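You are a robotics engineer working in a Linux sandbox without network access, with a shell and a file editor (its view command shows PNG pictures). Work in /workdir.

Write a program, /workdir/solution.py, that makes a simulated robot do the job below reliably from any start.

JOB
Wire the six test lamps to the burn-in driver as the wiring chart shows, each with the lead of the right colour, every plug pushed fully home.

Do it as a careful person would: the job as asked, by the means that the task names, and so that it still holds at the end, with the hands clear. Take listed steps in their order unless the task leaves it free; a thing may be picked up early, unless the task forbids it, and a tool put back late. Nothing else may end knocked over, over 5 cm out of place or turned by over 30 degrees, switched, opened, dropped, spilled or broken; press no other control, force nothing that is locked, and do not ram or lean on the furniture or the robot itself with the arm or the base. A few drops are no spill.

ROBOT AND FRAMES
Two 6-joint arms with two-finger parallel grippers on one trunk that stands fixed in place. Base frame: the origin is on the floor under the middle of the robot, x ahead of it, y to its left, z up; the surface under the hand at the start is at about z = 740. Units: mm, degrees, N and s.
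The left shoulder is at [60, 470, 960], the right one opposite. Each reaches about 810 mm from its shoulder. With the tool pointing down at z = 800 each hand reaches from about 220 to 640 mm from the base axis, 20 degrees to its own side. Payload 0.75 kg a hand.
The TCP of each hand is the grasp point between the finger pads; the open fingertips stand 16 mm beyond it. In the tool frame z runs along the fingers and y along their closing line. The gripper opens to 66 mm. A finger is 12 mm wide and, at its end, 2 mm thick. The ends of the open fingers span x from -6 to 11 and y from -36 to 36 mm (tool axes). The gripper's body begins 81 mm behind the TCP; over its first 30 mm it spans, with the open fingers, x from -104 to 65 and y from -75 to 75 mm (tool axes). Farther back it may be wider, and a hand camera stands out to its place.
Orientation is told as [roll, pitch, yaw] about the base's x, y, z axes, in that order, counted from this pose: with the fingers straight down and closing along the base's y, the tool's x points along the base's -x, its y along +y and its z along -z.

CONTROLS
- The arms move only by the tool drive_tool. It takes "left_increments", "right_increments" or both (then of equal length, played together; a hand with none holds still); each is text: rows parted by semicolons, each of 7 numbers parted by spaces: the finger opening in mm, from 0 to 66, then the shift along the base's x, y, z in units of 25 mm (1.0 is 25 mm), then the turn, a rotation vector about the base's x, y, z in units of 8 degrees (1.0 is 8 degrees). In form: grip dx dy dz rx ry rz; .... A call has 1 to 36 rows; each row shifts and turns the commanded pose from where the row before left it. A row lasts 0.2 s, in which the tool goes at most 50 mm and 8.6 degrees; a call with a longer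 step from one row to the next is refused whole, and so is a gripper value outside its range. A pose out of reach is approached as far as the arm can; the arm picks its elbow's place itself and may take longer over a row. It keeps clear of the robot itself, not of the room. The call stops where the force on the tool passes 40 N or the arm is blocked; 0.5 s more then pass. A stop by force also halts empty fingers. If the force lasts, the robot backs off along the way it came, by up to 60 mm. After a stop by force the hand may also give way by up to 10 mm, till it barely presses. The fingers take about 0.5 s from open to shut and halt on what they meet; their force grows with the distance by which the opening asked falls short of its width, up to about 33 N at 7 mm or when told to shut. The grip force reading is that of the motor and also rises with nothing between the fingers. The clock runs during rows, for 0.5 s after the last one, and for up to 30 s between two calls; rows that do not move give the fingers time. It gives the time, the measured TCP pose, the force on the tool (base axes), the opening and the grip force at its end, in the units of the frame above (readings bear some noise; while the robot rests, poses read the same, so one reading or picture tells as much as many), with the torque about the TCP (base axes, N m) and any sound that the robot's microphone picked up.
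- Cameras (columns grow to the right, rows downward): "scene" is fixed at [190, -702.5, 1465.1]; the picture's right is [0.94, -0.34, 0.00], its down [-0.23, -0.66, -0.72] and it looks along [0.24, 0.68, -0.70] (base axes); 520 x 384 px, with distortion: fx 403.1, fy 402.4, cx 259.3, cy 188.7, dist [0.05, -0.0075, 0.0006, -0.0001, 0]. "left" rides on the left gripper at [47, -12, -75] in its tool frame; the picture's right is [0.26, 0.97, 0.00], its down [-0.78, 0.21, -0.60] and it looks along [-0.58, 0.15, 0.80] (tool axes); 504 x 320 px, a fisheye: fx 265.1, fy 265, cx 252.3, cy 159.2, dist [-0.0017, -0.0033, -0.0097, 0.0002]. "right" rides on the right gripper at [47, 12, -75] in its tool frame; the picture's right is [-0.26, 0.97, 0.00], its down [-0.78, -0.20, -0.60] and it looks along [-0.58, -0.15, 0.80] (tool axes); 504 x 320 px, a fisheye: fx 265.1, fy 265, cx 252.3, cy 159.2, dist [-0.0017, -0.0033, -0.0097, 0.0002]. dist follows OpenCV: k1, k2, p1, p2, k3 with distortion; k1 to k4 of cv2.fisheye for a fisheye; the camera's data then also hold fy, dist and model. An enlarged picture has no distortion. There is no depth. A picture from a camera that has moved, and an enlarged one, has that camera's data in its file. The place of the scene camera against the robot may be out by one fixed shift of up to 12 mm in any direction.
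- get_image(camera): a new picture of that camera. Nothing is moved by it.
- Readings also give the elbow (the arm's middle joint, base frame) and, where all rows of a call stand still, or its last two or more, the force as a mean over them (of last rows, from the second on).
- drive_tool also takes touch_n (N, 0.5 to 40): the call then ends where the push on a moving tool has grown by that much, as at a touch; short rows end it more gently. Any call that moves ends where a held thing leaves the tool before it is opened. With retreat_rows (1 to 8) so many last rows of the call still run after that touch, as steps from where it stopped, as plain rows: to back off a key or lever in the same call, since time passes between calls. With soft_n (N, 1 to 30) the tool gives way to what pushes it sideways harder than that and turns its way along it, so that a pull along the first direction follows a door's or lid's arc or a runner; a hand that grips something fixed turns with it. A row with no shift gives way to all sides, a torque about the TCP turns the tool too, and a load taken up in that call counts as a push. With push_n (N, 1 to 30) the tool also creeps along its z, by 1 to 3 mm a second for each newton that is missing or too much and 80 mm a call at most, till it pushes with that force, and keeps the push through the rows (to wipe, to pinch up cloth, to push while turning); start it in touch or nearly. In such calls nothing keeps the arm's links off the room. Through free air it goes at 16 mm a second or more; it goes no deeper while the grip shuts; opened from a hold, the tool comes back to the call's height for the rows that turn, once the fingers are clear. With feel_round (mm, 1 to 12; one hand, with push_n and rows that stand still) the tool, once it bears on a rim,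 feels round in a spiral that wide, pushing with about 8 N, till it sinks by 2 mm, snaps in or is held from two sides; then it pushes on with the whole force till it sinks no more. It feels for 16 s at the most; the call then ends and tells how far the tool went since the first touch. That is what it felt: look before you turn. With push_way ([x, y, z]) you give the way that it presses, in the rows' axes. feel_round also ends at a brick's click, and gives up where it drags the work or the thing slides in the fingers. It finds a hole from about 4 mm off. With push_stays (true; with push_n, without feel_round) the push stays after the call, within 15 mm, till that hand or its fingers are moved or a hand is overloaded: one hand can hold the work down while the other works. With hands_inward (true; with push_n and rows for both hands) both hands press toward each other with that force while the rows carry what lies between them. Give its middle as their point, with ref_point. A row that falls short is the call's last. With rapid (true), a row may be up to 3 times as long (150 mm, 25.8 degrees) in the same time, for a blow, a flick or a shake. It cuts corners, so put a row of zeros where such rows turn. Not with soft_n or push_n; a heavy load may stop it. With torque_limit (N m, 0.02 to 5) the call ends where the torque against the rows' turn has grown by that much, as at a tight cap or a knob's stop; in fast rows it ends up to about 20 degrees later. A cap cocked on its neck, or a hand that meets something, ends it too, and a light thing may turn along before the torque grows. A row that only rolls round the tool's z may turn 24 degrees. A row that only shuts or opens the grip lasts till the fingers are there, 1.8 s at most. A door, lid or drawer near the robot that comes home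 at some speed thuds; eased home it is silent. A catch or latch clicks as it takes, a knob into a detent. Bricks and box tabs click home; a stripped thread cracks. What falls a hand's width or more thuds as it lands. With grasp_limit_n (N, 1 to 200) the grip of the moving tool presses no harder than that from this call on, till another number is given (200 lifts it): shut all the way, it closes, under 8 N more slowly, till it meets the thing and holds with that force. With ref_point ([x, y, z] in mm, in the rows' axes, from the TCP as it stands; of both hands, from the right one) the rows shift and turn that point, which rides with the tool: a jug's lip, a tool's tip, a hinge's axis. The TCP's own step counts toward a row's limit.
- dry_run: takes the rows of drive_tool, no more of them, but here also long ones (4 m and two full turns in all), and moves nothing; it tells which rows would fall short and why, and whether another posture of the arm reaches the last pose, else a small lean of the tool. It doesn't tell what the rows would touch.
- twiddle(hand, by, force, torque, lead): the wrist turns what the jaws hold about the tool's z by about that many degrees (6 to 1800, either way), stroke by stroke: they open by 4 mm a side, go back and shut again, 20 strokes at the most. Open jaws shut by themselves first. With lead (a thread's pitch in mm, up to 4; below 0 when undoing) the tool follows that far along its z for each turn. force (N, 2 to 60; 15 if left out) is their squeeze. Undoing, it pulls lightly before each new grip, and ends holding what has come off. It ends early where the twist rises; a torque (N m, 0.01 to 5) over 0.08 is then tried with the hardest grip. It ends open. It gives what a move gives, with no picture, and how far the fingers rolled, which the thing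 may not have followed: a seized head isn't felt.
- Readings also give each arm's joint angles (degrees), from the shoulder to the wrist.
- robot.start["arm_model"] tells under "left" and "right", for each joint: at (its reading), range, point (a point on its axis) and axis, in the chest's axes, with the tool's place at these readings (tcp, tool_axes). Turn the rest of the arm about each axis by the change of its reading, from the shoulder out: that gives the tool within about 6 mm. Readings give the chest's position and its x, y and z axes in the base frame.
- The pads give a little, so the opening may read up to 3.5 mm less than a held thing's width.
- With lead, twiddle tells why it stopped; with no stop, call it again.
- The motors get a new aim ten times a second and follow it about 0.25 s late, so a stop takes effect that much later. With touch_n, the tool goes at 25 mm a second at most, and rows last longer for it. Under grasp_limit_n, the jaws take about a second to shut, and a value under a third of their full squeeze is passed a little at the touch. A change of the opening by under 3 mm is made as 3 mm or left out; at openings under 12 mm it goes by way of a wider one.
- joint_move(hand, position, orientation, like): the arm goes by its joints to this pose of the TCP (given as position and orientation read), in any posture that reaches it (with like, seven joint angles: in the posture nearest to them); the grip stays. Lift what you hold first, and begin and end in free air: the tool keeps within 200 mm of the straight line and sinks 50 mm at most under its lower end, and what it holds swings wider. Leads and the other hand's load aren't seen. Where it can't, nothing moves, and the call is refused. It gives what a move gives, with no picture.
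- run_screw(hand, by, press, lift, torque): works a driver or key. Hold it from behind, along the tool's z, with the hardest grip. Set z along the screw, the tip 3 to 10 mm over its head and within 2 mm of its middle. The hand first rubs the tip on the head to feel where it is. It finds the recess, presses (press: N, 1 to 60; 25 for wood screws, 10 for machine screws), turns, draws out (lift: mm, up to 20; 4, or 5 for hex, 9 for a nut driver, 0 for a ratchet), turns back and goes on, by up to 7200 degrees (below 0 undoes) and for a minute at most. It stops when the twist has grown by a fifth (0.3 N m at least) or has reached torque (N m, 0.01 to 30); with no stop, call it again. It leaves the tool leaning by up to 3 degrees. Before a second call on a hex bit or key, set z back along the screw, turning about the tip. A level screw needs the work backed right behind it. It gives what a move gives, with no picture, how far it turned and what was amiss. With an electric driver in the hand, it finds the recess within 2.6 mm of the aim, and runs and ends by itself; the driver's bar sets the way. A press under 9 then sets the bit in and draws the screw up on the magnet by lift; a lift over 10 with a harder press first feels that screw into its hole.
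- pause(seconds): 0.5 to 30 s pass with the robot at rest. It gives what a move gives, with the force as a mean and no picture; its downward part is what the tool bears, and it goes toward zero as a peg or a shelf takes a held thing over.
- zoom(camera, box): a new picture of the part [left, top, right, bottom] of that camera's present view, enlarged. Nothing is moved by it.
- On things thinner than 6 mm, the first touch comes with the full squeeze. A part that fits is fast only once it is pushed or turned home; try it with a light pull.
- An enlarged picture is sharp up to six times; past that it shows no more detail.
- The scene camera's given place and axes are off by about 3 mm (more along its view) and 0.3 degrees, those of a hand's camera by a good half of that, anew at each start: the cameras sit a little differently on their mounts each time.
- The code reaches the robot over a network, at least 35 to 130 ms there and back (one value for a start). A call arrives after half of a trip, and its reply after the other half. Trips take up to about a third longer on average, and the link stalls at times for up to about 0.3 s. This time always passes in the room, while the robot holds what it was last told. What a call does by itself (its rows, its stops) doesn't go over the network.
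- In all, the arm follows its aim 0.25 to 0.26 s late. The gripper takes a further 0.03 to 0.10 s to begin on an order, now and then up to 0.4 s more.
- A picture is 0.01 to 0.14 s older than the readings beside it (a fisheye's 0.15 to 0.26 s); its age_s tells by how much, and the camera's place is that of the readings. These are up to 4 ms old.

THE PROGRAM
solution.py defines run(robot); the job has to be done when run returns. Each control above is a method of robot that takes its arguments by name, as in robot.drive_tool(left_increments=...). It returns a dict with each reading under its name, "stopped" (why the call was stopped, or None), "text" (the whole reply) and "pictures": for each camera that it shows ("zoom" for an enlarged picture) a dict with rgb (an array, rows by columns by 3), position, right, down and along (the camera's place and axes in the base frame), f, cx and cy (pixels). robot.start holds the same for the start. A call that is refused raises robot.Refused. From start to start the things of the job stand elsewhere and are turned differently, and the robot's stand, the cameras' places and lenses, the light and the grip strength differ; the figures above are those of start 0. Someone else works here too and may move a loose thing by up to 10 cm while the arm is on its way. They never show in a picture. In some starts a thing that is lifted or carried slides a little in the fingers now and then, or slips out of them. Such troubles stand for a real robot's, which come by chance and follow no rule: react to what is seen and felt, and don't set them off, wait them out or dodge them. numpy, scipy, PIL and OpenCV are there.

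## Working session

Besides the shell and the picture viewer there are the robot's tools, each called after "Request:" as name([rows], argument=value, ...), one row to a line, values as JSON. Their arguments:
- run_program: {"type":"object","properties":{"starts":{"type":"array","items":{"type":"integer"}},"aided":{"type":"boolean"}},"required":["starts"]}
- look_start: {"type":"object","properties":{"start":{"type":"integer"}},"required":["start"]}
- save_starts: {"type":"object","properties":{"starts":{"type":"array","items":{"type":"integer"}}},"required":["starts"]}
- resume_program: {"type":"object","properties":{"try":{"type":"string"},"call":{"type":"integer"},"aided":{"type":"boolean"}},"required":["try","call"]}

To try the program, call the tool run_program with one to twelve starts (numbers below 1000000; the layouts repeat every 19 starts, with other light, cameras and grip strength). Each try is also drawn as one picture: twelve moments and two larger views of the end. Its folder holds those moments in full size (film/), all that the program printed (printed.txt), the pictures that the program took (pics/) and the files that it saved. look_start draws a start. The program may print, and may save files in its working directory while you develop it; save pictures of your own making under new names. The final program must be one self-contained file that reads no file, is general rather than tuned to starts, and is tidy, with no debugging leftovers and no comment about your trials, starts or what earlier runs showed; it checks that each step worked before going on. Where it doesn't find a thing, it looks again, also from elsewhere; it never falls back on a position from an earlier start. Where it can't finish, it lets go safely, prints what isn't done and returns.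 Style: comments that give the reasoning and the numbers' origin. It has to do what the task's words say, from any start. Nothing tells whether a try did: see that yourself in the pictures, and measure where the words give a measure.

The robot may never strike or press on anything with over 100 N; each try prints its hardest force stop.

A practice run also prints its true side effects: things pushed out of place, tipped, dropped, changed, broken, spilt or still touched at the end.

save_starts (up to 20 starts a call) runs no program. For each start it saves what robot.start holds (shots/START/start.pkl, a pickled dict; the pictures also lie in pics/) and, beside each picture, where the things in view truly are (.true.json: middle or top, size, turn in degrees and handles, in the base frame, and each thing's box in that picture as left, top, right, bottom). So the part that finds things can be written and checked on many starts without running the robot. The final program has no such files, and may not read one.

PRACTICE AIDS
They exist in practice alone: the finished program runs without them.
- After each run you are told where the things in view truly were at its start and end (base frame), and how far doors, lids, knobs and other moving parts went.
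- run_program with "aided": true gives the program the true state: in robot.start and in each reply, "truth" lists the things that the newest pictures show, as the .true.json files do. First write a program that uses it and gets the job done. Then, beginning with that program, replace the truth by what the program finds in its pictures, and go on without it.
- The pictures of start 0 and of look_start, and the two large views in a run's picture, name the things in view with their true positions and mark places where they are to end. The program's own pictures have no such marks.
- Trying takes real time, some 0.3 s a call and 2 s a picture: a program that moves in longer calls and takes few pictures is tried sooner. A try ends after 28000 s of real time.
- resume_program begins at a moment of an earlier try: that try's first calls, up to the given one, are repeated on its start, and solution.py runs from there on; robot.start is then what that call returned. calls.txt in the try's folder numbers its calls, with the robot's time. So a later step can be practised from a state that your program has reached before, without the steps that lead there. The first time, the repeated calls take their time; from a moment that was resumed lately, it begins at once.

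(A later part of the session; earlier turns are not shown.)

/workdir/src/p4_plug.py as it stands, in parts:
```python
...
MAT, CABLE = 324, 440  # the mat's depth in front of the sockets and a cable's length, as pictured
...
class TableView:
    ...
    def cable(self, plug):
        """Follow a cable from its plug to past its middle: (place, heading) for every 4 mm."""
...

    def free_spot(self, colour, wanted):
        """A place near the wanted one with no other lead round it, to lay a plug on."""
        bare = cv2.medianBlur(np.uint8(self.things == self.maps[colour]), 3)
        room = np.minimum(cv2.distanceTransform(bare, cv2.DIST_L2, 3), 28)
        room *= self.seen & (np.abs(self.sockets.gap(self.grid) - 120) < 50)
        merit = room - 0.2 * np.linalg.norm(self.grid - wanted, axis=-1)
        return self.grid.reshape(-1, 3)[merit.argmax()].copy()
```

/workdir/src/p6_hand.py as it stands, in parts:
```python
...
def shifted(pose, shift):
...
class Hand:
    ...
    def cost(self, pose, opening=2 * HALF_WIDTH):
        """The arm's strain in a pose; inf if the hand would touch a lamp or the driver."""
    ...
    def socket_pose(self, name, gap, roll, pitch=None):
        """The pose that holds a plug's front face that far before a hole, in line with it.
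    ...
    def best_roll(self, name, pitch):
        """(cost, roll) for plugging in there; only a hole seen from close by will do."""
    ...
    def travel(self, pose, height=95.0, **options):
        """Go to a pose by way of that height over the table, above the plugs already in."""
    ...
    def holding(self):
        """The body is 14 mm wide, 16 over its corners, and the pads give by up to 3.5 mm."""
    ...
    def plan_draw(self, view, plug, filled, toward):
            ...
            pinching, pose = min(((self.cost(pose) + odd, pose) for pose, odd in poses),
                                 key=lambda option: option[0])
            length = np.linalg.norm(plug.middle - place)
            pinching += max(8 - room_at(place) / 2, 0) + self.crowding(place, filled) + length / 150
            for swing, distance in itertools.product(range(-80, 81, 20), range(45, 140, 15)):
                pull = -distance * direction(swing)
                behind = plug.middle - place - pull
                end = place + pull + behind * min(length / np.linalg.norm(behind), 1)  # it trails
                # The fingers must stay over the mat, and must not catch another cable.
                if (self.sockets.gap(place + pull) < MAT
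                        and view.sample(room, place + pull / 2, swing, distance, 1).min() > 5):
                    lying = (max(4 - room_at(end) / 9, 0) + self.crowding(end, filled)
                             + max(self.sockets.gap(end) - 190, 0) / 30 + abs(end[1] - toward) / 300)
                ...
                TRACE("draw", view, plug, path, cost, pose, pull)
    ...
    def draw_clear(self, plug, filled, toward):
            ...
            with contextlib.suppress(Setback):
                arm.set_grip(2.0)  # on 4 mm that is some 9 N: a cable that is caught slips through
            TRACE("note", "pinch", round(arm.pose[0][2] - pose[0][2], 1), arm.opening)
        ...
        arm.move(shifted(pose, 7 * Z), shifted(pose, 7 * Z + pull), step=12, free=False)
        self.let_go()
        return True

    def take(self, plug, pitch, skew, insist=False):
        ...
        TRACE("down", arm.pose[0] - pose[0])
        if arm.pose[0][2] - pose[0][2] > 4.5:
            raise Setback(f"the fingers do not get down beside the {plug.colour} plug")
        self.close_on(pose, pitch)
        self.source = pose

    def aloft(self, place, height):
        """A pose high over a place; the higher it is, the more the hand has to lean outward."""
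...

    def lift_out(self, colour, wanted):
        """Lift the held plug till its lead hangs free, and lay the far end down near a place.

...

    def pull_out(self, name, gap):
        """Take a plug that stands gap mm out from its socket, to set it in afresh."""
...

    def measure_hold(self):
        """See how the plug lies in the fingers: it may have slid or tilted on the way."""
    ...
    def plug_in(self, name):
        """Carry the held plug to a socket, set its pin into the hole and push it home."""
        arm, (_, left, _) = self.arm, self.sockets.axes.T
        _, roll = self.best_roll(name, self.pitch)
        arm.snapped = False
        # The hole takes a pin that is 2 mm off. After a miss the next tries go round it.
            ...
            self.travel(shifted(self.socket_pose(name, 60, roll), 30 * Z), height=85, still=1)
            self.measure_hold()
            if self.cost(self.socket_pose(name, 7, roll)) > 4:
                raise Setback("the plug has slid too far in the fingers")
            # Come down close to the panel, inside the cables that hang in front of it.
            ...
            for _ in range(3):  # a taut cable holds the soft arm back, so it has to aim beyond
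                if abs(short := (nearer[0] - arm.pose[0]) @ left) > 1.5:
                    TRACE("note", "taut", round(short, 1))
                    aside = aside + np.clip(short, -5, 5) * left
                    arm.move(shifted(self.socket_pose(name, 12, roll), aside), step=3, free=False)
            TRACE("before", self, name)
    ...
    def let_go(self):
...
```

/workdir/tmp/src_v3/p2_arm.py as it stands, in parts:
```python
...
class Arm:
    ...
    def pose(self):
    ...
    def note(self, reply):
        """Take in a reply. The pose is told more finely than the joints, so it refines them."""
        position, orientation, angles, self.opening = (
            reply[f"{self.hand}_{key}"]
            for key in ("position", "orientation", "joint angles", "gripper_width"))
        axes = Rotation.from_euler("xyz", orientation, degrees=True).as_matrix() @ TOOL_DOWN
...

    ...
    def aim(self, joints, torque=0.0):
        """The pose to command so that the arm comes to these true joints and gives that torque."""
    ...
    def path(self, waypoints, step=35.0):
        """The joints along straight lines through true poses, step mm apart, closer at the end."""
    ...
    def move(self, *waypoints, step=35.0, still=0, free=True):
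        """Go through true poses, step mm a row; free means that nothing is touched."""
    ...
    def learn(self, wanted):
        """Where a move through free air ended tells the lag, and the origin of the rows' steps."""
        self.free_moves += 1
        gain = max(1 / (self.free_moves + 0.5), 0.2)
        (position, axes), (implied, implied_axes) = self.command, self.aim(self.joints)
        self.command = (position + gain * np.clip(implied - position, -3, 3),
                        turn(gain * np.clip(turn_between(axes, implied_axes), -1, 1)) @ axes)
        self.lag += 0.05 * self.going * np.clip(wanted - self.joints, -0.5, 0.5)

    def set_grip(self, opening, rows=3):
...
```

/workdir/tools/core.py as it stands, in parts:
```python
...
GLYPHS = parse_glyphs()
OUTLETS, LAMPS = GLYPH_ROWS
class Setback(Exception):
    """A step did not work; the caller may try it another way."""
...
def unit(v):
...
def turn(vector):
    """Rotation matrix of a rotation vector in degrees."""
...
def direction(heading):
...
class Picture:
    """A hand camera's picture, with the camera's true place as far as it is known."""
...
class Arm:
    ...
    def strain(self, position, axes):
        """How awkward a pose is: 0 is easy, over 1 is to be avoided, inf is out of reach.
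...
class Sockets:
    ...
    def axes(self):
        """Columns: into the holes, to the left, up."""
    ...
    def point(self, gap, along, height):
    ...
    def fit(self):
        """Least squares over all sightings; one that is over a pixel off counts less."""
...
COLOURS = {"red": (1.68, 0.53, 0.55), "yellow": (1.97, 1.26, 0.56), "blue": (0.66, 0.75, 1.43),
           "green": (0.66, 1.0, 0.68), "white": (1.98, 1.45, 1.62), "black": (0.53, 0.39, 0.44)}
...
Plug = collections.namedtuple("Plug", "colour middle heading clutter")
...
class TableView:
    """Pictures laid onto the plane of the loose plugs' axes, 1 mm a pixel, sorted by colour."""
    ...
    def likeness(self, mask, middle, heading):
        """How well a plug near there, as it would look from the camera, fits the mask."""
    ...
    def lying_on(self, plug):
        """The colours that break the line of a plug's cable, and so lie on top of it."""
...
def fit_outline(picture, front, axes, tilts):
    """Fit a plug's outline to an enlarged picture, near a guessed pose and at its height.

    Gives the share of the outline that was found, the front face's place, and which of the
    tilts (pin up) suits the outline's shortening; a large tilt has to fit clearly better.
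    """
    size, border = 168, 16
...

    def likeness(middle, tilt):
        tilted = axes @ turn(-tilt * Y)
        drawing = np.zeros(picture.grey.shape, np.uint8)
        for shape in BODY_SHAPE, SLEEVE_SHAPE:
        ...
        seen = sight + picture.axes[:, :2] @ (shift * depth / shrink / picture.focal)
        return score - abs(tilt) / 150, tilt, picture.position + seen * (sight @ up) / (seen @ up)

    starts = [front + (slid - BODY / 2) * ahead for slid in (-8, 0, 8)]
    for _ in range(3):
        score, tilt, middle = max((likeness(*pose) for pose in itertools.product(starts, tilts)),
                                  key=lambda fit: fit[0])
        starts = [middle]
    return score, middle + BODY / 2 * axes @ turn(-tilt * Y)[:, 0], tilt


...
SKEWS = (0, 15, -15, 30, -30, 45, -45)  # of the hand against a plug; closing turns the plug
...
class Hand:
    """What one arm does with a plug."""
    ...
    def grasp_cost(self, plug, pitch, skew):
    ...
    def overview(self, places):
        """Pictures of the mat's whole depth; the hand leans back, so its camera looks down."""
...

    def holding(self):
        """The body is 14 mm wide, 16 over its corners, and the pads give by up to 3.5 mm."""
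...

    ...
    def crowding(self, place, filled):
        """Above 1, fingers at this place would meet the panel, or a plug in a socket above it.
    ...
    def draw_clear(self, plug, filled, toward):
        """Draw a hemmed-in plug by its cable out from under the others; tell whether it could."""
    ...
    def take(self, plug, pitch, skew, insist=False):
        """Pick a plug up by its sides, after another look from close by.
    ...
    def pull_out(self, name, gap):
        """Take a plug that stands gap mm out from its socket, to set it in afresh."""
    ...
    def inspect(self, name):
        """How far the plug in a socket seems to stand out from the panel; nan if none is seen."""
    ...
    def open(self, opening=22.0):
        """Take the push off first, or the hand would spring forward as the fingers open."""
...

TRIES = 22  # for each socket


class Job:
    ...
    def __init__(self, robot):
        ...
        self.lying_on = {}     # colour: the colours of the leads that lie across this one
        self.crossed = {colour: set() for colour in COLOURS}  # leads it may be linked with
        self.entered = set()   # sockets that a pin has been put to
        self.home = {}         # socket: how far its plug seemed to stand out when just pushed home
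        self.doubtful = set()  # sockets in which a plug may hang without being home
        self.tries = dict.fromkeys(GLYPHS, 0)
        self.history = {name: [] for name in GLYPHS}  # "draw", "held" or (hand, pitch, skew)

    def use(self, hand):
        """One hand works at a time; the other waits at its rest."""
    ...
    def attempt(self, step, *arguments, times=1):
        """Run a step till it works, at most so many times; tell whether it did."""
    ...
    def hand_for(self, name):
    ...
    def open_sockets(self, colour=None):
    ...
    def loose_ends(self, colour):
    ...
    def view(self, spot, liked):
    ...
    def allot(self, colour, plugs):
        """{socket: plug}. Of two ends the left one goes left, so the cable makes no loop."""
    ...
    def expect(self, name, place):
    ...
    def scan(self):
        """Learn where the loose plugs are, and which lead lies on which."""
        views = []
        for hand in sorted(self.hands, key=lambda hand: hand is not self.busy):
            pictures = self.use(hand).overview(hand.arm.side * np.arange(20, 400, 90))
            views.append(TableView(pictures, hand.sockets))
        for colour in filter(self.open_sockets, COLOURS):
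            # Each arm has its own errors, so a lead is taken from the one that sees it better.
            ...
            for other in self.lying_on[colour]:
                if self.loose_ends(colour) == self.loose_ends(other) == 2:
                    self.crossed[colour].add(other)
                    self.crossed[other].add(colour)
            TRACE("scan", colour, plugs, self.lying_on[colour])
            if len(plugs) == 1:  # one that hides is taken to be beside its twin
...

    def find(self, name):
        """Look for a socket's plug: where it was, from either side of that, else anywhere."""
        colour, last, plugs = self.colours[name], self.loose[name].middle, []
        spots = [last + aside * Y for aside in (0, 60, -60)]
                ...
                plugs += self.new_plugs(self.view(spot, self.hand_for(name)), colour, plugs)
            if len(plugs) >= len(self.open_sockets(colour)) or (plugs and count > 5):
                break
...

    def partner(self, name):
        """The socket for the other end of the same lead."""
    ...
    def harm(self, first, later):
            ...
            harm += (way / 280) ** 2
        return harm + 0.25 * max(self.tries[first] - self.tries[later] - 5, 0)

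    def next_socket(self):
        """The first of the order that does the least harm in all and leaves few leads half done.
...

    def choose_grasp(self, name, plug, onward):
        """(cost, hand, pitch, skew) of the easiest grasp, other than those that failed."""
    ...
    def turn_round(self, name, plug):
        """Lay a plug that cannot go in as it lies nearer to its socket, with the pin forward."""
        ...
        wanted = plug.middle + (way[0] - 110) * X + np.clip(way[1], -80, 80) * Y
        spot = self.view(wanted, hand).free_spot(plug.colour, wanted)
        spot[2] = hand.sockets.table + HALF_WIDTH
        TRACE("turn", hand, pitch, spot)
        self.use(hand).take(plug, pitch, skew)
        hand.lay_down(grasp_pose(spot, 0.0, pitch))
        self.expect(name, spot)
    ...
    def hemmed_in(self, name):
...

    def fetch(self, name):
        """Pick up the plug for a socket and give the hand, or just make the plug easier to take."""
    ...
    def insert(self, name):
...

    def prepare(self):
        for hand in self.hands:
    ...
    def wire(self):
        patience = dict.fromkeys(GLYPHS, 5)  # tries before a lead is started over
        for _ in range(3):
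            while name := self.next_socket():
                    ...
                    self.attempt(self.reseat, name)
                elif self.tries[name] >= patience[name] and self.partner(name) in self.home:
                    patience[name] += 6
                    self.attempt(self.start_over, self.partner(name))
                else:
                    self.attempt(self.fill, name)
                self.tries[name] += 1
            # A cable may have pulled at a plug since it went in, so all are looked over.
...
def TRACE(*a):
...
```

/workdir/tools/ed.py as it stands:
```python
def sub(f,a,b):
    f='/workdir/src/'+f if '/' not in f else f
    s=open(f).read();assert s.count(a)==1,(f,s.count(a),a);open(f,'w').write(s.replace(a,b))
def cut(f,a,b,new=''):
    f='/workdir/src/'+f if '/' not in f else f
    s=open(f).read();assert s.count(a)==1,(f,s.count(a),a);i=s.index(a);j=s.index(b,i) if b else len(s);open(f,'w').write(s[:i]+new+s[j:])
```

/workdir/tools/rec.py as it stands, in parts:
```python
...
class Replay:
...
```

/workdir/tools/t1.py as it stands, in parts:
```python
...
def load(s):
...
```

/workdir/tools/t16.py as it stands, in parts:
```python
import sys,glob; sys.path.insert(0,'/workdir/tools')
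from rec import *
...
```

```bash
cd /workdir && cp -r src tmp/src_v4 && cat > tmp/e1.py <<'E'
import sys; sys.path.insert(0,'/workdir/tools')
from ed import *
# ---- arm
sub('p2_arm.py','''        position, orientation, angles, self.opening = (
            reply[f"{self.hand}_{key}"]
            for key in ("position", "orientation", "joint angles", "gripper_width"))''',
'''        position, orientation, angles, self.opening, self.squeeze = (
            reply[f"{self.hand}_{key}"]
            for key in ("position", "orientation", "joint angles", "gripper_width", "grip_force"))''')
sub('p2_arm.py','''        self.free_moves += 1
        gain = max(1 / (self.free_moves + 0.5), 0.2)
        (position, axes), (implied, implied_axes) = self.command, self.aim(self.joints)
        self.command = (position + gain * np.clip(implied - position, -3, 3),
''','''        self.free_moves += 1
        gain = max(1 / (self.free_moves + 0.2), 0.2)
        most = 15 if self.grip else 3  # with a plug in the hand, more may be the pull of its cable
        (position, axes), (implied, implied_axes) = self.command, self.aim(self.joints)
        self.command = (position + gain * np.clip(implied - position, -most, most),
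''')
# ---- draw
sub('p6_hand.py','''                # The fingers must stay over the mat, and must not catch another cable.
                if (self.sockets.gap(place + pull) < MAT
                        and view''','''                # The hand must stay over the mat, off the trunk, and must not catch another cable.
                if (self.sockets.gap(place + pull) < MAT and np.hypot(*(place + pull)[:2]) > 265
                        and view''')
cut('p6_hand.py','''                arm.set_grip(2.0)  # on 4 mm''','''        self.let_go()
        return True''','''                arm.set_grip(2.0)  # half the cable's thickness, for a light hold
            TRACE("note", "pinch", round(arm.pose[0][2] - pose[0][2], 1), arm.opening, round(arm.squeeze))
            if arm.squeeze > 2:
                break
        else:
            arm.move(shifted(pose, 7 * Z), free=False)
            raise Setback(f"the fingers did not catch the {plug.colour} cable")
        # The arm gives about 2 mm per N, so in steps of 14 mm a cable that comes taut is felt
        # before it pulls a plug out of its socket.
        arm.move(shifted(pose, 7 * Z), free=False)
        for part in np.linspace(0 * pull, pull, int(np.linalg.norm(pull) / 14) + 2)[1:]:
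            arm.move(shifted(pose, 7 * Z + part), step=15, free=False)
            if (pose[0] + part - arm.pose[0]) @ unit(pull) > 4:
                TRACE("note", "TIGHT", round(np.linalg.norm(part)))
                break
''')
# ---- take
sub('p6_hand.py','''        if arm.pose[0][2] - pose[0][2] > 4.5:
            raise Setback(f"the fingers do not get down beside the {plug.colour} plug")
''','''        high = arm.pose[0][2] - pose[0][2]
        if high > 1.2:  # fingers that press on the mat would jam as they move
            arm.move(shifted(pose, (high + 0.5) * Z), free=False)
        if high > 4.5:
            raise Setback(f"the fingers do not get down beside the {plug.colour} plug")
''')
# ---- hoist
cut('p6_hand.py','    def lift_out(self','    def pull_out','''    def lift_out(self, spot, heading):
        """Lift the held plug till its lead hangs free, and lay the far end down at a spot.

        That end trails out from under the other leads, whichever way they were linked.
        """
        arm = self.arm
        under = self.sockets.point(120, arm.side * max(arm.side * arm.pose[0][1], 30), 0)
        TRACE("note", "LIFT", np.round(spot[:2]), round(heading))
        self.travel(self.aloft(under, 200), step=20, free=False)
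        arm.move(self.aloft(under, CABLE + 120), step=20, still=2, free=False)
        TRACE("shot", self)
        if not self.holding():
            raise Setback("the lead is caught fast")
        # The far plug touches down on its pin and topples toward the hand. Drawn on a little,
        # it comes to lie pin outward, 120 mm from under a hand that is 310 mm up.
        arm.move(*(self.aloft(spot + ahead * direction(heading), height) for ahead, height in
                   ((60, CABLE + 70), (60, CABLE + 10), (-120, 310))), step=15, free=False)

''')
sub('p6_hand.py','''        arm, (_, left, _) = self.arm, self.sockets.axes.T
        _, roll = self.best_roll(name, self.pitch)
''','''        arm, (inward, left, _) = self.arm, self.sockets.axes.T
        _, roll = self.best_roll(name, self.pitch)
''')
sub('p6_hand.py','''            self.measure_hold()
            if self.cost(self.socket_pose(name, 7, roll)) > 4:''','''            self.measure_hold()
            _, roll = self.best_roll(name, self.pitch)
            if self.cost(self.socket_pose(name, 7, roll)) > 3.5:''')
cut('p6_hand.py','''                if abs(short := ''','''                    arm.move(shifted(self.socket_pose(name, 12, roll), aside), step=3''','''                short = np.cross(inward, np.cross(nearer[0] - arm.pose[0], inward))
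                if np.abs(short).max() > 1.5:
                    TRACE("note", "taut", np.round(short[1:], 1))
                    aside = aside + np.clip(short, -5, 5)
''')
cut('p4_plug.py','    def free_spot(self',None,'''    def free_spot(self, colour, wanted):
        """A place near the wanted one with no other lead round it, to lay a plug on.

        It is clear of the seated plugs, and not far beyond the middle, where the reach ends.
        """
        bare = cv2.medianBlur(np.uint8(self.things == self.maps[colour]), 3)
        room = np.minimum(cv2.distanceTransform(bare, cv2.DIST_L2, 3), 36) * self.seen
        allowed = ((np.abs(self.sockets.gap(self.grid) - 130) < 45)
                   & (self.sockets.arm.side * self.grid[..., 1] > -40))
        merit = room + 1000 * allowed - 0.15 * np.linalg.norm(self.grid - wanted, axis=-1)
        return self.grid.reshape(-1, 3)[merit.argmax()].copy()

''')
E
python3 tmp/e1.py; tail -c 200 src/p4_plug.py | cat -A | tail -3; head -3 src/p5_outline.py; grep -ho 'b([^)]*)' runs/029_*/trace.txt | python3 -c "
import sys,numpy as np
a=np.array([eval(l[1:]) for l in sys.stdin]);print(len(a),np.percentile(np.abs(a),[50,90,97,99],axis=0))"
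```

```text
        merit = room + 1000 * allowed - 0.15 * np.linalg.norm(self.grid - wanted, axis=-1)$
        return self.grid.reshape(-1, 3)[merit.argmax()].copy()$
$
def edge_map(image, faint):
    """Each edge's direction as cosine and sine of the doubled angle; all clear edges count 1."""
    smooth = cv2.GaussianBlur(image, (0, 0), 1.0)
320 [[0.4   0.5  ]
 [1.1   1.4  ]
 [1.543 2.   ]
 [2.062 4.743]]
```

```bash
cd /workdir && cat tools/pic.py; python3 tools/calls.py 029_start5 red 455-461 638-644 | cut -c1-200; python3 tools/pic.py 029_start5 457 459 640 642
```

```text
import sys; sys.path.insert(0,'/workdir/tools')
from rec import *
from mont import mont
def plugs(x,c=''): return ' '.join('%s(%d,%d,%d|%d,%d)'%(t['name'][:3],*t['centre'],(t['yaw']+270)%360-180,t.get('tilt',0)) for t in x.get('truth') or [] if t['name'].endswith('plug') and t['name'].startswith(c))
if __name__=='__main__':
    ims=[];L=[]
    for a in sys.argv[1:]:
        if 'start' in a: R=Replay(a);run=a;continue
        i=int(a)
        while not R.log[i][2].get('pictures'): i+=1
        P=R.log[i][2]['pictures'];k=R.log[i][1].get('camera');p=P.get('zoom') or P.get(k) or list(P.values())[0]
        ims.append(np.ascontiguousarray(np.uint8(p['rgb'])[...,::-1]));L.append(f'{run} {i}');print(run,i,plugs(R.log[i][2]))
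    mont(ims,'/workdir/tmp/m.png',min(len(ims),3 if len(ims)>4 else 2),1.0,L)
455 get_ r  (424,33,747|-9,90) (382,23,747|5,90)   ['right']
456 driv r n5 g66 d[ 38 -14  31] [ 352 -397  954] F [13  4  2] 65.6 (424,33,747|-9,90) (382,23,747|5,90)   
457 driv l n13 g66 d[  13 -341 -102] [366  39 862] F [-11  12   2] 65.6 (424,33,747|-9,90) (382,23,747|5,90)   
458 get_ l  (424,33,747|-9,90) (382,23,747|5,90)   ['left']
459 driv l n5 g66 d[-22  32   8] [345  71 854] F [ 12 -14  -5] 65.6 (424,33,747|-9,90) (382,23,747|5,90)   
460 get_ l  (424,33,747|-9,90) (382,23,747|5,90)   ['left']
461 driv l n8 g66 d[ 30 -62 -14] [371   9 855] F [-12  11   3] 65.6 (424,33,747|-9,90) (382,23,747|5,90)   
638 driv l n4 g22 d[ 0 -2 47] [253 164 808] F [ -1   1 -10] 22.4 (346,61,747|-64,90) (364,29,747|-35,90)   
639 driv l n10 g66 d[ 109 -123   44] [364  36 861] F [-14  14   0] 65.9 (346,61,747|-64,90) (364,29,747|-35,90)   
640 get_ l  (346,61,747|-64,90) (364,29,747|-35,90)   ['left']
641 driv l n6 g66 d[-24  30   8] [343  67 853] F [ 12 -14  -5] 65.9 (346,61,747|-64,90) (364,29,747|-35,90)   
642 get_ l  (346,61,747|-64,90) (364,29,747|-35,90)   ['left']
643 driv l n8 g66 d[ 30 -61 -13] [369   5 855] F [-12  12   4] 65.9 (346,61,747|-64,90) (364,29,747|-35,90)   
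644 get_ l  (346,61,747|-64,90) (364,29,747|-35,90)   ['left']
029_start5 458 red(424,33,747|-9,90) red(382,23,747|5,90) yel(517,140,785|0,91) yel(517,10,785|-1,91) blu(517,300,785|0,90) blu(517,-30,785|-1,90) whi(437,-356,747|-14,90) whi(423,-414,747|-14,90) gre(517,-110,785|1,90) gre(516,-399,785|-3,89)
029_start5 460 red(424,33,747|-9,90) red(382,23,747|5,90) yel(517,140,785|0,91) yel(517,10,785|-1,91) blu(517,300,785|0,90) blu(517,-30,785|-1,90) whi(437,-356,747|-14,90) whi(423,-414,747|-14,90) gre(517,-110,785|1,90) gre(516,-399,785|-3,89)
029_start5 640 red(346,61,747|-64,90) red(364,29,747|-35,90) yel(517,140,785|0,91) yel(517,10,785|-1,91) blu(517,300,785|0,90) blu(517,-30,785|-1,90) whi(517,-70,785|0,90) whi(517,-320,785|0,91) gre(517,-110,785|0,91) gre(516,-399,785|-2,90)
029_start5 642 red(346,61,747|-64,90) red(364,29,747|-35,90) yel(517,140,785|0,91) yel(517,10,785|-1,91) blu(517,300,785|0,90) blu(517,-30,785|-1,90) whi(517,-70,785|0,90) whi(517,-320,785|0,91) gre(517,-110,785|0,91) gre(516,-399,785|-2,90)
```

View /workdir/tmp/m.png

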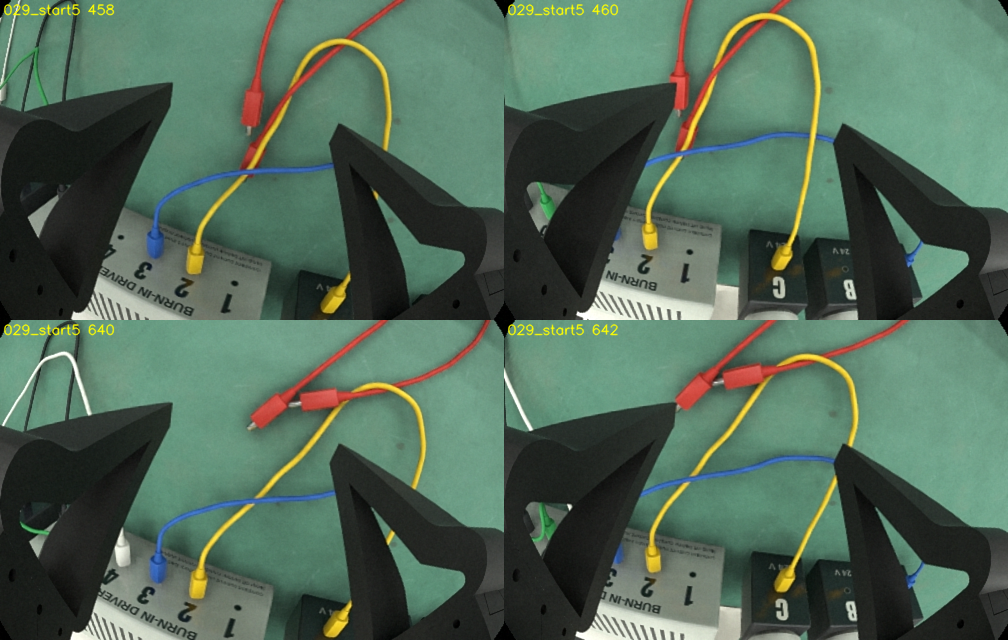

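```bash
cd /workdir && cat > tmp/e2.py <<'E'
import sys; sys.path.insert(0,'/workdir/tools')
from ed import *
open('/workdir/src/p4_plug.py','a').write('\n')
J='p7_job.py'
sub(J,'TRIES = 22  # for each socket\n','''TRIES = 36    # for each lead; it takes two if all goes well
PATIENCE = 6  # steps in vain at one plug before its lead is lifted out by the other end
''')
sub(J,'''        self.crossed = {colour: set() for colour in COLOURS}  # leads it may be linked with
''','''        self.hooked = set()    # pairs of leads that have to be parted before both will reach
''')
sub(J,'''        self.tries = dict.fromkeys(GLYPHS, 0)
        self.history = {name: [] for name in GLYPHS}  # "draw", "held" or (hand, pitch, skew)
''','''        self.tries = dict.fromkeys(COLOURS, 0)
        self.history = {name: [] for name in GLYPHS}  # "lost", "draw", a grasp, or "held"
''')
sub(J,'''        views = []
        for hand in sorted(self.hands, key=lambda hand: hand is not self.busy):
            pictures = self.use(hand).overview(hand.arm.side * np.arange(20, 400, 90))
            views.append(TableView(pictures, hand.sockets))
''','''        hands = sorted(self.hands, key=lambda hand: hand is not self.busy)
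        views = [self.use(hand).view_half() for hand in hands]
''')
cut(J,'''                if self.loose_ends(colour) == self.loose_ends(other) == 2:''','''            TRACE("scan"''','''                # Hooked together, two leads have to reach from all four sockets to one point.
                ends = self.open_sockets(colour) + self.open_sockets(other)
                places = sorted(self.holes[name][1] for name in ends)
                if len(ends) == 4 and sum(places[2:]) - sum(places[:2]) > 1.5 * CABLE:
                    self.hooked.add(frozenset((colour, other)))
''')
cut(J,'''        """Look for a socket's plug: where''','''        colour, last, plugs''','''        """Look for a lead's loose plugs: where one was, from either side of that, else anywhere.

        Gives the sockets whose plugs were found.
        """
''')
cut(J,'''            if len(plugs) >= len(self.open_sockets(colour))''','''    def partner''','''            if len(plugs) >= self.loose_ends(colour) or (plugs and count > 5):
                break
        found = set(self.allot(colour, plugs))
        hanging = self.entered.intersection(self.open_sockets(colour)) - found
        self.doubtful |= hanging
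        if hanging or not found:
            self.tries[colour] += 2
            self.history[name] += ["lost"] * 3
            raise Setback(f"a {colour} plug was not found on the mat")
        return found

''')
sub(J,"return harm + 0.25 * max(self.tries[first] - self.tries[later] - 5, 0)","return harm")
cut(J,'    def next_socket','    def choose_grasp','''    def next_socket(self, among=GLYPHS):
        """The first of the order that does the least harm in all and leaves few leads half done.

        Of two hooked leads one is wired first. Held at both ends, it then stays in place while
        the other is lifted out, whereas a loose one would be dragged along.
        """
        names = frozenset(name for name in self.open_sockets()
                          if self.tries[self.colours[name]] < TRIES)
        harm = {pair: self.harm(*pair) for pair in itertools.permutations(names, 2)}

        def cost(name, left):
            return sum(harm[name, later] for later in left - {name}) + least(left - {name})

        @functools.cache
        def least(left):
            ends = collections.Counter(self.colours[name] for name in left)
            pairs = [{ends[colour] for colour in pair} for pair in self.hooked]
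            return (0.1 * list(ends.values()).count(1) + 3 * pairs.count({1}) + pairs.count({0, 2})
                    + min((cost(name, left) for name in left), default=0.0))

        choices = sorted(names.intersection(among))
        return min(choices, key=lambda name: (name not in self.doubtful, cost(name, names)),
                   default=None)

''')
sub(J,"spot = self.view(wanted, hand).free_spot(plug.colour, wanted)","spot = self.use(hand).view_half().free_spot(plug.colour, wanted)")
sub(J,"self.use(hand).take(plug, pitch, skew)\n        hand.lay","hand.take(plug, pitch, skew)\n        hand.lay")
cut(J,'    def fetch','    def prepare','''    def missed(self, name, steps):
        """Whether a plug was lost or a grasp failed within so many of the last steps."""
        return any(step not in ("draw", "held") for step in self.history[name][-steps:])

    def draw(self, name):
        """Draw a plug into the open if it needs it, at most twice in a row; tell whether it did."""
        plug, history = self.loose[name], self.history[name]
        if (self.missed(name, 1) or self.hemmed_in(name)) and history[-2:] != ["draw", "draw"]:
            history.append("draw")
            if self.busy.draw_clear(plug, self.home, self.holes[name][1]):
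                self.expect(name, plug.middle - 50 * direction(plug.heading))
                return True
        return False

    def landing(self, name, hand):
        """Where and which way round the far end comes down when a lead is lifted out.

        It goes well to the side, so that the slack of its own cable does not fall on it.
        """
        hole = self.holes[name]
        span = self.holes[self.partner(name)][1] - hole[1]
        wanted = hole - 130 * X + np.copysign(np.clip(abs(span), 150, 290), span) * Y
        spot = self.use(hand).view_half().free_spot(self.colours[name], wanted)
        return spot, np.clip((spot[1] - hole[1]) / 4, -50, 50)

    def lift_out(self, name, spot, heading):
        """Free the lead whose plug for this socket is in the hand from all the others."""
        colour, other = self.colours[name], self.partner(name)
        self.hooked = {pair for pair in self.hooked if colour not in pair}
        self.history[other] = []
        self.busy.lift_out(spot, heading)
        self.expect(other, spot)

    def note_home(self, name):
        self.home[name], self.history[name] = np.nan, []
        self.home[name] = self.use(self.hand_for(name)).inspect(name)

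    def look_in(self, name):
        """After a failure at a socket: see whether a plug hangs in it."""
        if np.isfinite(self.use(self.hand_for(name)).inspect(name)):
            self.entered.add(name)
            self.doubtful.add(name)

    def insert(self, name):
        colour = self.colours[name]
        self.entered.add(name)
        if not self.attempt(self.busy.plug_in, name):
            self.look_in(name)
            return
        self.note_home(name)
        if not self.loose_ends(colour) and any(map(self.loose_ends, self.lying_on.get(colour, ()))):
            self.scan()  # it has dragged those along

    def fill(self, name):
        """Put one of a lead's loose plugs into its socket, or just make it easier to take."""
        colour, found = self.colours[name], self.find(name)
        tired = {end for end in found if len(self.history[end]) >= PATIENCE}
        hooked = any(colour in pair and 0 in map(self.loose_ends, pair) for pair in self.hooked)
        trapped = self.loose_ends(colour) == 2 and (hooked or len(found - tired) < 2)
        if trapped:  # lifted by the lamp's end, it comes down midway, where both hands reach
            name = min(found, key=lambda end: (end in tired, self.hemmed_in(end), end in OUTLETS))
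        else:
            name = self.next_socket(found)
        plug = self.loose[name]
        cost, hand, pitch, skew = self.choose_grasp(name, plug, onward=True)
        TRACE("fill", self, name, plug, cost, pitch, skew, hand, self.busy.crowding(plug.middle, self.home))
        if self.draw(name):
            return
        if cost > 5:
            self.turn_round(name, plug)
            return
        insist = self.missed(name, 3)
        self.history[name].append((hand, pitch, skew))
        landing = trapped and self.landing(name, hand)
        self.use(hand).take(plug, pitch, skew, insist)
        self.history[name].append("held")
        if landing:
            self.lift_out(name, *landing)
        self.insert(name)

    def reseat(self, name):
        """Push a plug that hangs in its socket; if it will not go home, set it in afresh."""
        hand = self.use(self.hand_for(name))
        self.doubtful.discard(name)
        self.home.pop(name, None)
        if self.attempt(hand.push_again, name):
            self.note_home(name)
        elif self.attempt(hand.pull_out, name, 4):
            self.insert(name)
        else:
            self.entered.discard(name)
            self.look_in(name)

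    def start_over(self, name):
        """Unplug a lead whose other end is trapped or will not reach, free it, and plug it in."""
        hand = self.hand_for(name)
        self.history[self.partner(name)] = []
        landing = self.landing(name, hand)
        del self.home[name]
        self.doubtful.add(name)
        hand.pull_out(name, 0)
        self.doubtful.remove(name)
        self.lift_out(name, *landing)
        self.insert(name)

    def check(self, name):
        """Push a plug again unless it looks as it did; two looks agree to about 1 mm."""
        if not self.use(self.hand_for(name)).inspect(name) < min(self.home[name] + 1.5, 4.0):
            self.reseat(name)

''')
sub(J,'''        patience = dict.fromkeys(GLYPHS, 5)  # tries before a lead is started over
''','')
sub(J,'''                elif self.tries[name] >= patience[name] and self.partner(name) in self.home:
                    patience[name] += 6
''','''                elif len(self.history[name]) >= PATIENCE and self.partner(name) in self.home:
''')
sub(J,"self.tries[name] += 1","self.tries[self.colours[name]] += 1")
sub('p6_hand.py','''    def holding(self):''','''    def view_half(self):
        """A view of this arm's half of the mat."""
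        return TableView(self.overview(self.arm.side * np.arange(20, 400, 90)), self.sockets)

    def holding(self):''')
E
python3 tmp/e2.py && python3 tools/build.py && python3 tools/undef.py tools/core.py; python3 tools/t8.py 0 1 3 4 5 6 9 10 12 13 14 15 16 17 18
cat > tools/t17.py <<'E'
import sys; sys.path.insert(0,'/workdir/tools')
from core import *
from rec import *
O=pickle.load(open('/workdir/tmp/over17.pkl','rb'))
S=O[0][1];h=Hand(S.arm);h.sockets=S;h.pitch=20;print(S.arm.hand)
for x in 355,400,445:
  for y in -40,0,60,200,380:
    s=''
    for hd in -50,0,50:
        P=[h.aloft(np.array([x,y,0])+a*direction(hd),z) for a,z in ((60,510),(60,450),(-120,310))]
        s+='  %d:'%hd+','.join('%.1f'%h.arm.strain(*p) for p in P)+' g%.1f'%min(h.grasp_cost(Plug('',np.array([x,y,747.]),hd,0),p,k) for p in (15,20,25) for k in SKEWS)
    print(x,y,s)
E
python3 tools/t17.py
```

```text
unused globals {'CORNERS', 'run'}
long [1002, 1095, 1107, 1121, 1662]
0 5F3A1B2C6DE4 {'red': {'yellow'}, 'yellow': {'red'}}
1 54EF3A1B6DC2 {'red': {'blue'}}
3 6D3A54EFB12C {'blue': {'green'}, 'green': {'blue'}}
4 F53A6D4EB12C {'red': {'yellow'}, 'yellow': {'red'}}
5 5F3A12CB6D4E {'red': {'yellow'}, 'yellow': {'red'}, 'blue': {'green'}, 'green': {'blue'}}
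6 4EFD6512BC3A {'blue': {'red'}}
9 6D3A1B2C54EF {'green': {'black'}}
10 F53A1B2C46DE {'red': {'blue'}, 'black': {'white'}}
12 F53A6DE412BC {'red': {'blue'}, 'white': {'black'}, 'black': {'white'}}
13 F53A2CB1E46D {'red': {'yellow'}, 'black': {'white'}}
14 F53A1BD62C4E {}
15 D6F53A4EB12C {}
16 3A1B6D54EFC2 {'green': {'black'}, 'black': {'green'}}
17 5F3A12BC6D4E {'blue': {'green'}, 'green': {'blue'}}
18 6D4E5F3AB12C {'green': {'black'}, 'black': {'green'}}
right
355 -40   -50:0.1,0.1,0.0 g0.6  0:0.2,0.1,0.0 g0.0  50:0.2,0.1,0.0 g0.0
355 0   -50:0.1,0.0,0.0 g1.6  0:0.2,0.1,0.0 g0.2  50:0.5,0.3,0.0 g0.0
355 60   -50:0.2,0.1,0.3 g4.3  0:1.1,0.4,0.0 g1.2  50:2.4,1.0,0.0 g0.3
355 200   -50:inf,3.1,inf ginf  0:inf,inf,0.9 ginf  50:inf,inf,0.1 ginf
355 380   -50:inf,inf,inf ginf  0:inf,inf,inf ginf  50:inf,inf,inf ginf
400 -40   -50:0.1,0.0,0.1 g1.1  0:0.3,0.1,0.1 g0.1  50:0.4,0.2,0.0 g0.0
400 0   -50:0.2,0.1,0.1 g2.4  0:0.5,0.3,0.1 g0.4  50:1.1,0.5,0.1 g0.1
400 60   -50:0.5,0.3,0.5 ginf  0:2.0,0.8,0.0 g2.0  50:3.9,1.7,0.0 g0.8
400 200   -50:inf,4.8,inf ginf  0:inf,inf,1.1 ginf  50:inf,inf,0.2 ginf
400 380   -50:inf,inf,inf ginf  0:inf,inf,inf ginf  50:inf,inf,inf ginf
445 -40   -50:0.2,0.1,0.1 g1.9  0:0.6,0.3,0.0 g0.3  50:0.9,0.6,0.1 g0.1
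445 0   -50:0.4,0.2,0.2 g3.4  0:1.1,0.8,0.0 g0.9  50:2.1,0.9,0.1 g0.3
445 60   -50:1.1,0.7,0.8 ginf  0:3.6,1.7,0.1 g3.2  50:inf,3.1,0.1 g1.9
445 200   -50:inf,inf,inf ginf  0:inf,inf,1.5 ginf  50:inf,inf,0.4 ginf
445 380   -50:inf,inf,inf ginf  0:inf,inf,inf ginf  50:inf,inf,inf ginf
```

```bash
cd /workdir && cp tools/core.py tools/core_v4.py && cat > tmp/e3.py <<'E'
import sys; sys.path.insert(0,'/workdir/tools')
from ed import *
F='p5_outline.py'
sub(F,'''    def likeness(middle, tilt):
        tilted = axes @ turn(-tilt * Y)
''','''    def likeness(middle, tilt, roll):
        tilted = axes @ turn(-tilt * Y) @ turn(roll * X)
''')
sub(F,'''        return score - abs(tilt) / 150, tilt, picture.position + seen * (sight @ up) / (seen @ up)
''','''        score -= abs(tilt) / 150 + roll / 900
        return score, tilt, picture.position + seen * (sight @ up) / (seen @ up)
''')
sub(F,'''        score, tilt, middle = max((likeness(*pose) for pose in itertools.product(starts, tilts)),
                                  key=lambda fit: fit[0])
''','''        fits = itertools.starmap(likeness, itertools.product(starts, tilts, (0, 45)))
        score, tilt, middle = max(fits, key=lambda fit: fit[0])
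''')
sub(F,'''suits the outline's shortening; a large tilt has to fit clearly better.
''','''suits the outline's shortening. A large tilt, or a plug that stands on its
    corner, has to fit clearly better.
''')
E
python3 tmp/e3.py && python3 tools/build.py; cat > tools/t18.py <<'E'
import sys,glob; sys.path.insert(0,'/workdir/tools')
from core import *
import core_v4
from rec import *
D=collections.defaultdict(list)
for d in sorted(g for r in sys.argv[1:] for g in glob.glob(f'/workdir/runs/{r}')):
    L=Replay(d.split('/')[-1]).log
    for k,i,hand,pos,ax,f,A,*rest in pickle.load(open(d+'/zooms.pkl','rb')):
        data=L[i][2]['pictures']['zoom'];p=Picture.__new__(Picture);p.rgb=np.float32(data['rgb']);p.grey=p.rgb.mean(2);p.focal=np.array([data['f'],data.get('fy',data['f'])]);p.centre=np.array([data['cx'],data['cy']]);p.fisheye=None;p.position,p.axes=pos,ax
        T=(0,6,-6,11,-11,16,-16) if k=='hold' else (0,)
        a=core_v4.fit_outline(p,f,A,T);b=fit_outline(p,f,A,T);dd=(b[1]-a[1])@A
        D[k].append((a[0],b[0],*dd[:2]))
        if np.abs(dd).max()>1 or (a[0]<.4)!=(b[0]<.4): print(d[-11:],k,i,'%.2f %.2f'%(a[0],b[0]),dd[:2],a[2],b[2])
for k in D: a=np.array(D[k]);print(k,len(a),np.percentile(a,[1,5,50,95],axis=0),(a[:,1]>a[:,0]+.005).sum())
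E
python3 tools/t18.py '027_start1[2-8]' '029_start[0-6]'
```

```text
027_start17 hold 355 0.45 0.59 [-0.01 -0.42] 0 6
027_start17 hold 389 0.49 0.55 [ 0.27 -0.37] 0 6
027_start17 hold 736 0.38 0.56 [-0.24  0.65] 0 0
027_start17 hold 771 0.44 0.57 [ 0.42 -0.32] 0 6
/029_start0 hold 549 0.46 0.68 [-0.09  0.67] 0 6
/029_start3 inspect 481 0.51 0.71 [-1.3  -0.57] 0 0
/029_start3 inspect 557 0.50 0.71 [-1.52 -0.64] 0 0
/029_start6 hold 691 0.37 0.42 [-0.47 -0.86] 0 11
/029_start6 hold 757 0.39 0.53 [-0.31 -0.02] -6 -6
hold 180 [[ 0.39  0.47 -0.34 -0.38]
 [ 0.48  0.53  0.    0.  ]
 [ 0.74  0.74  0.    0.  ]
 [ 0.87  0.87  0.    0.  ]] 8
inspect 345 [[ 0.07  0.07 -0.68 -0.64]
 [ 0.48  0.51 -0.46 -0.49]
 [ 0.74  0.79  0.    0.  ]
 [ 1.01  1.01  0.    0.07]] 71
```

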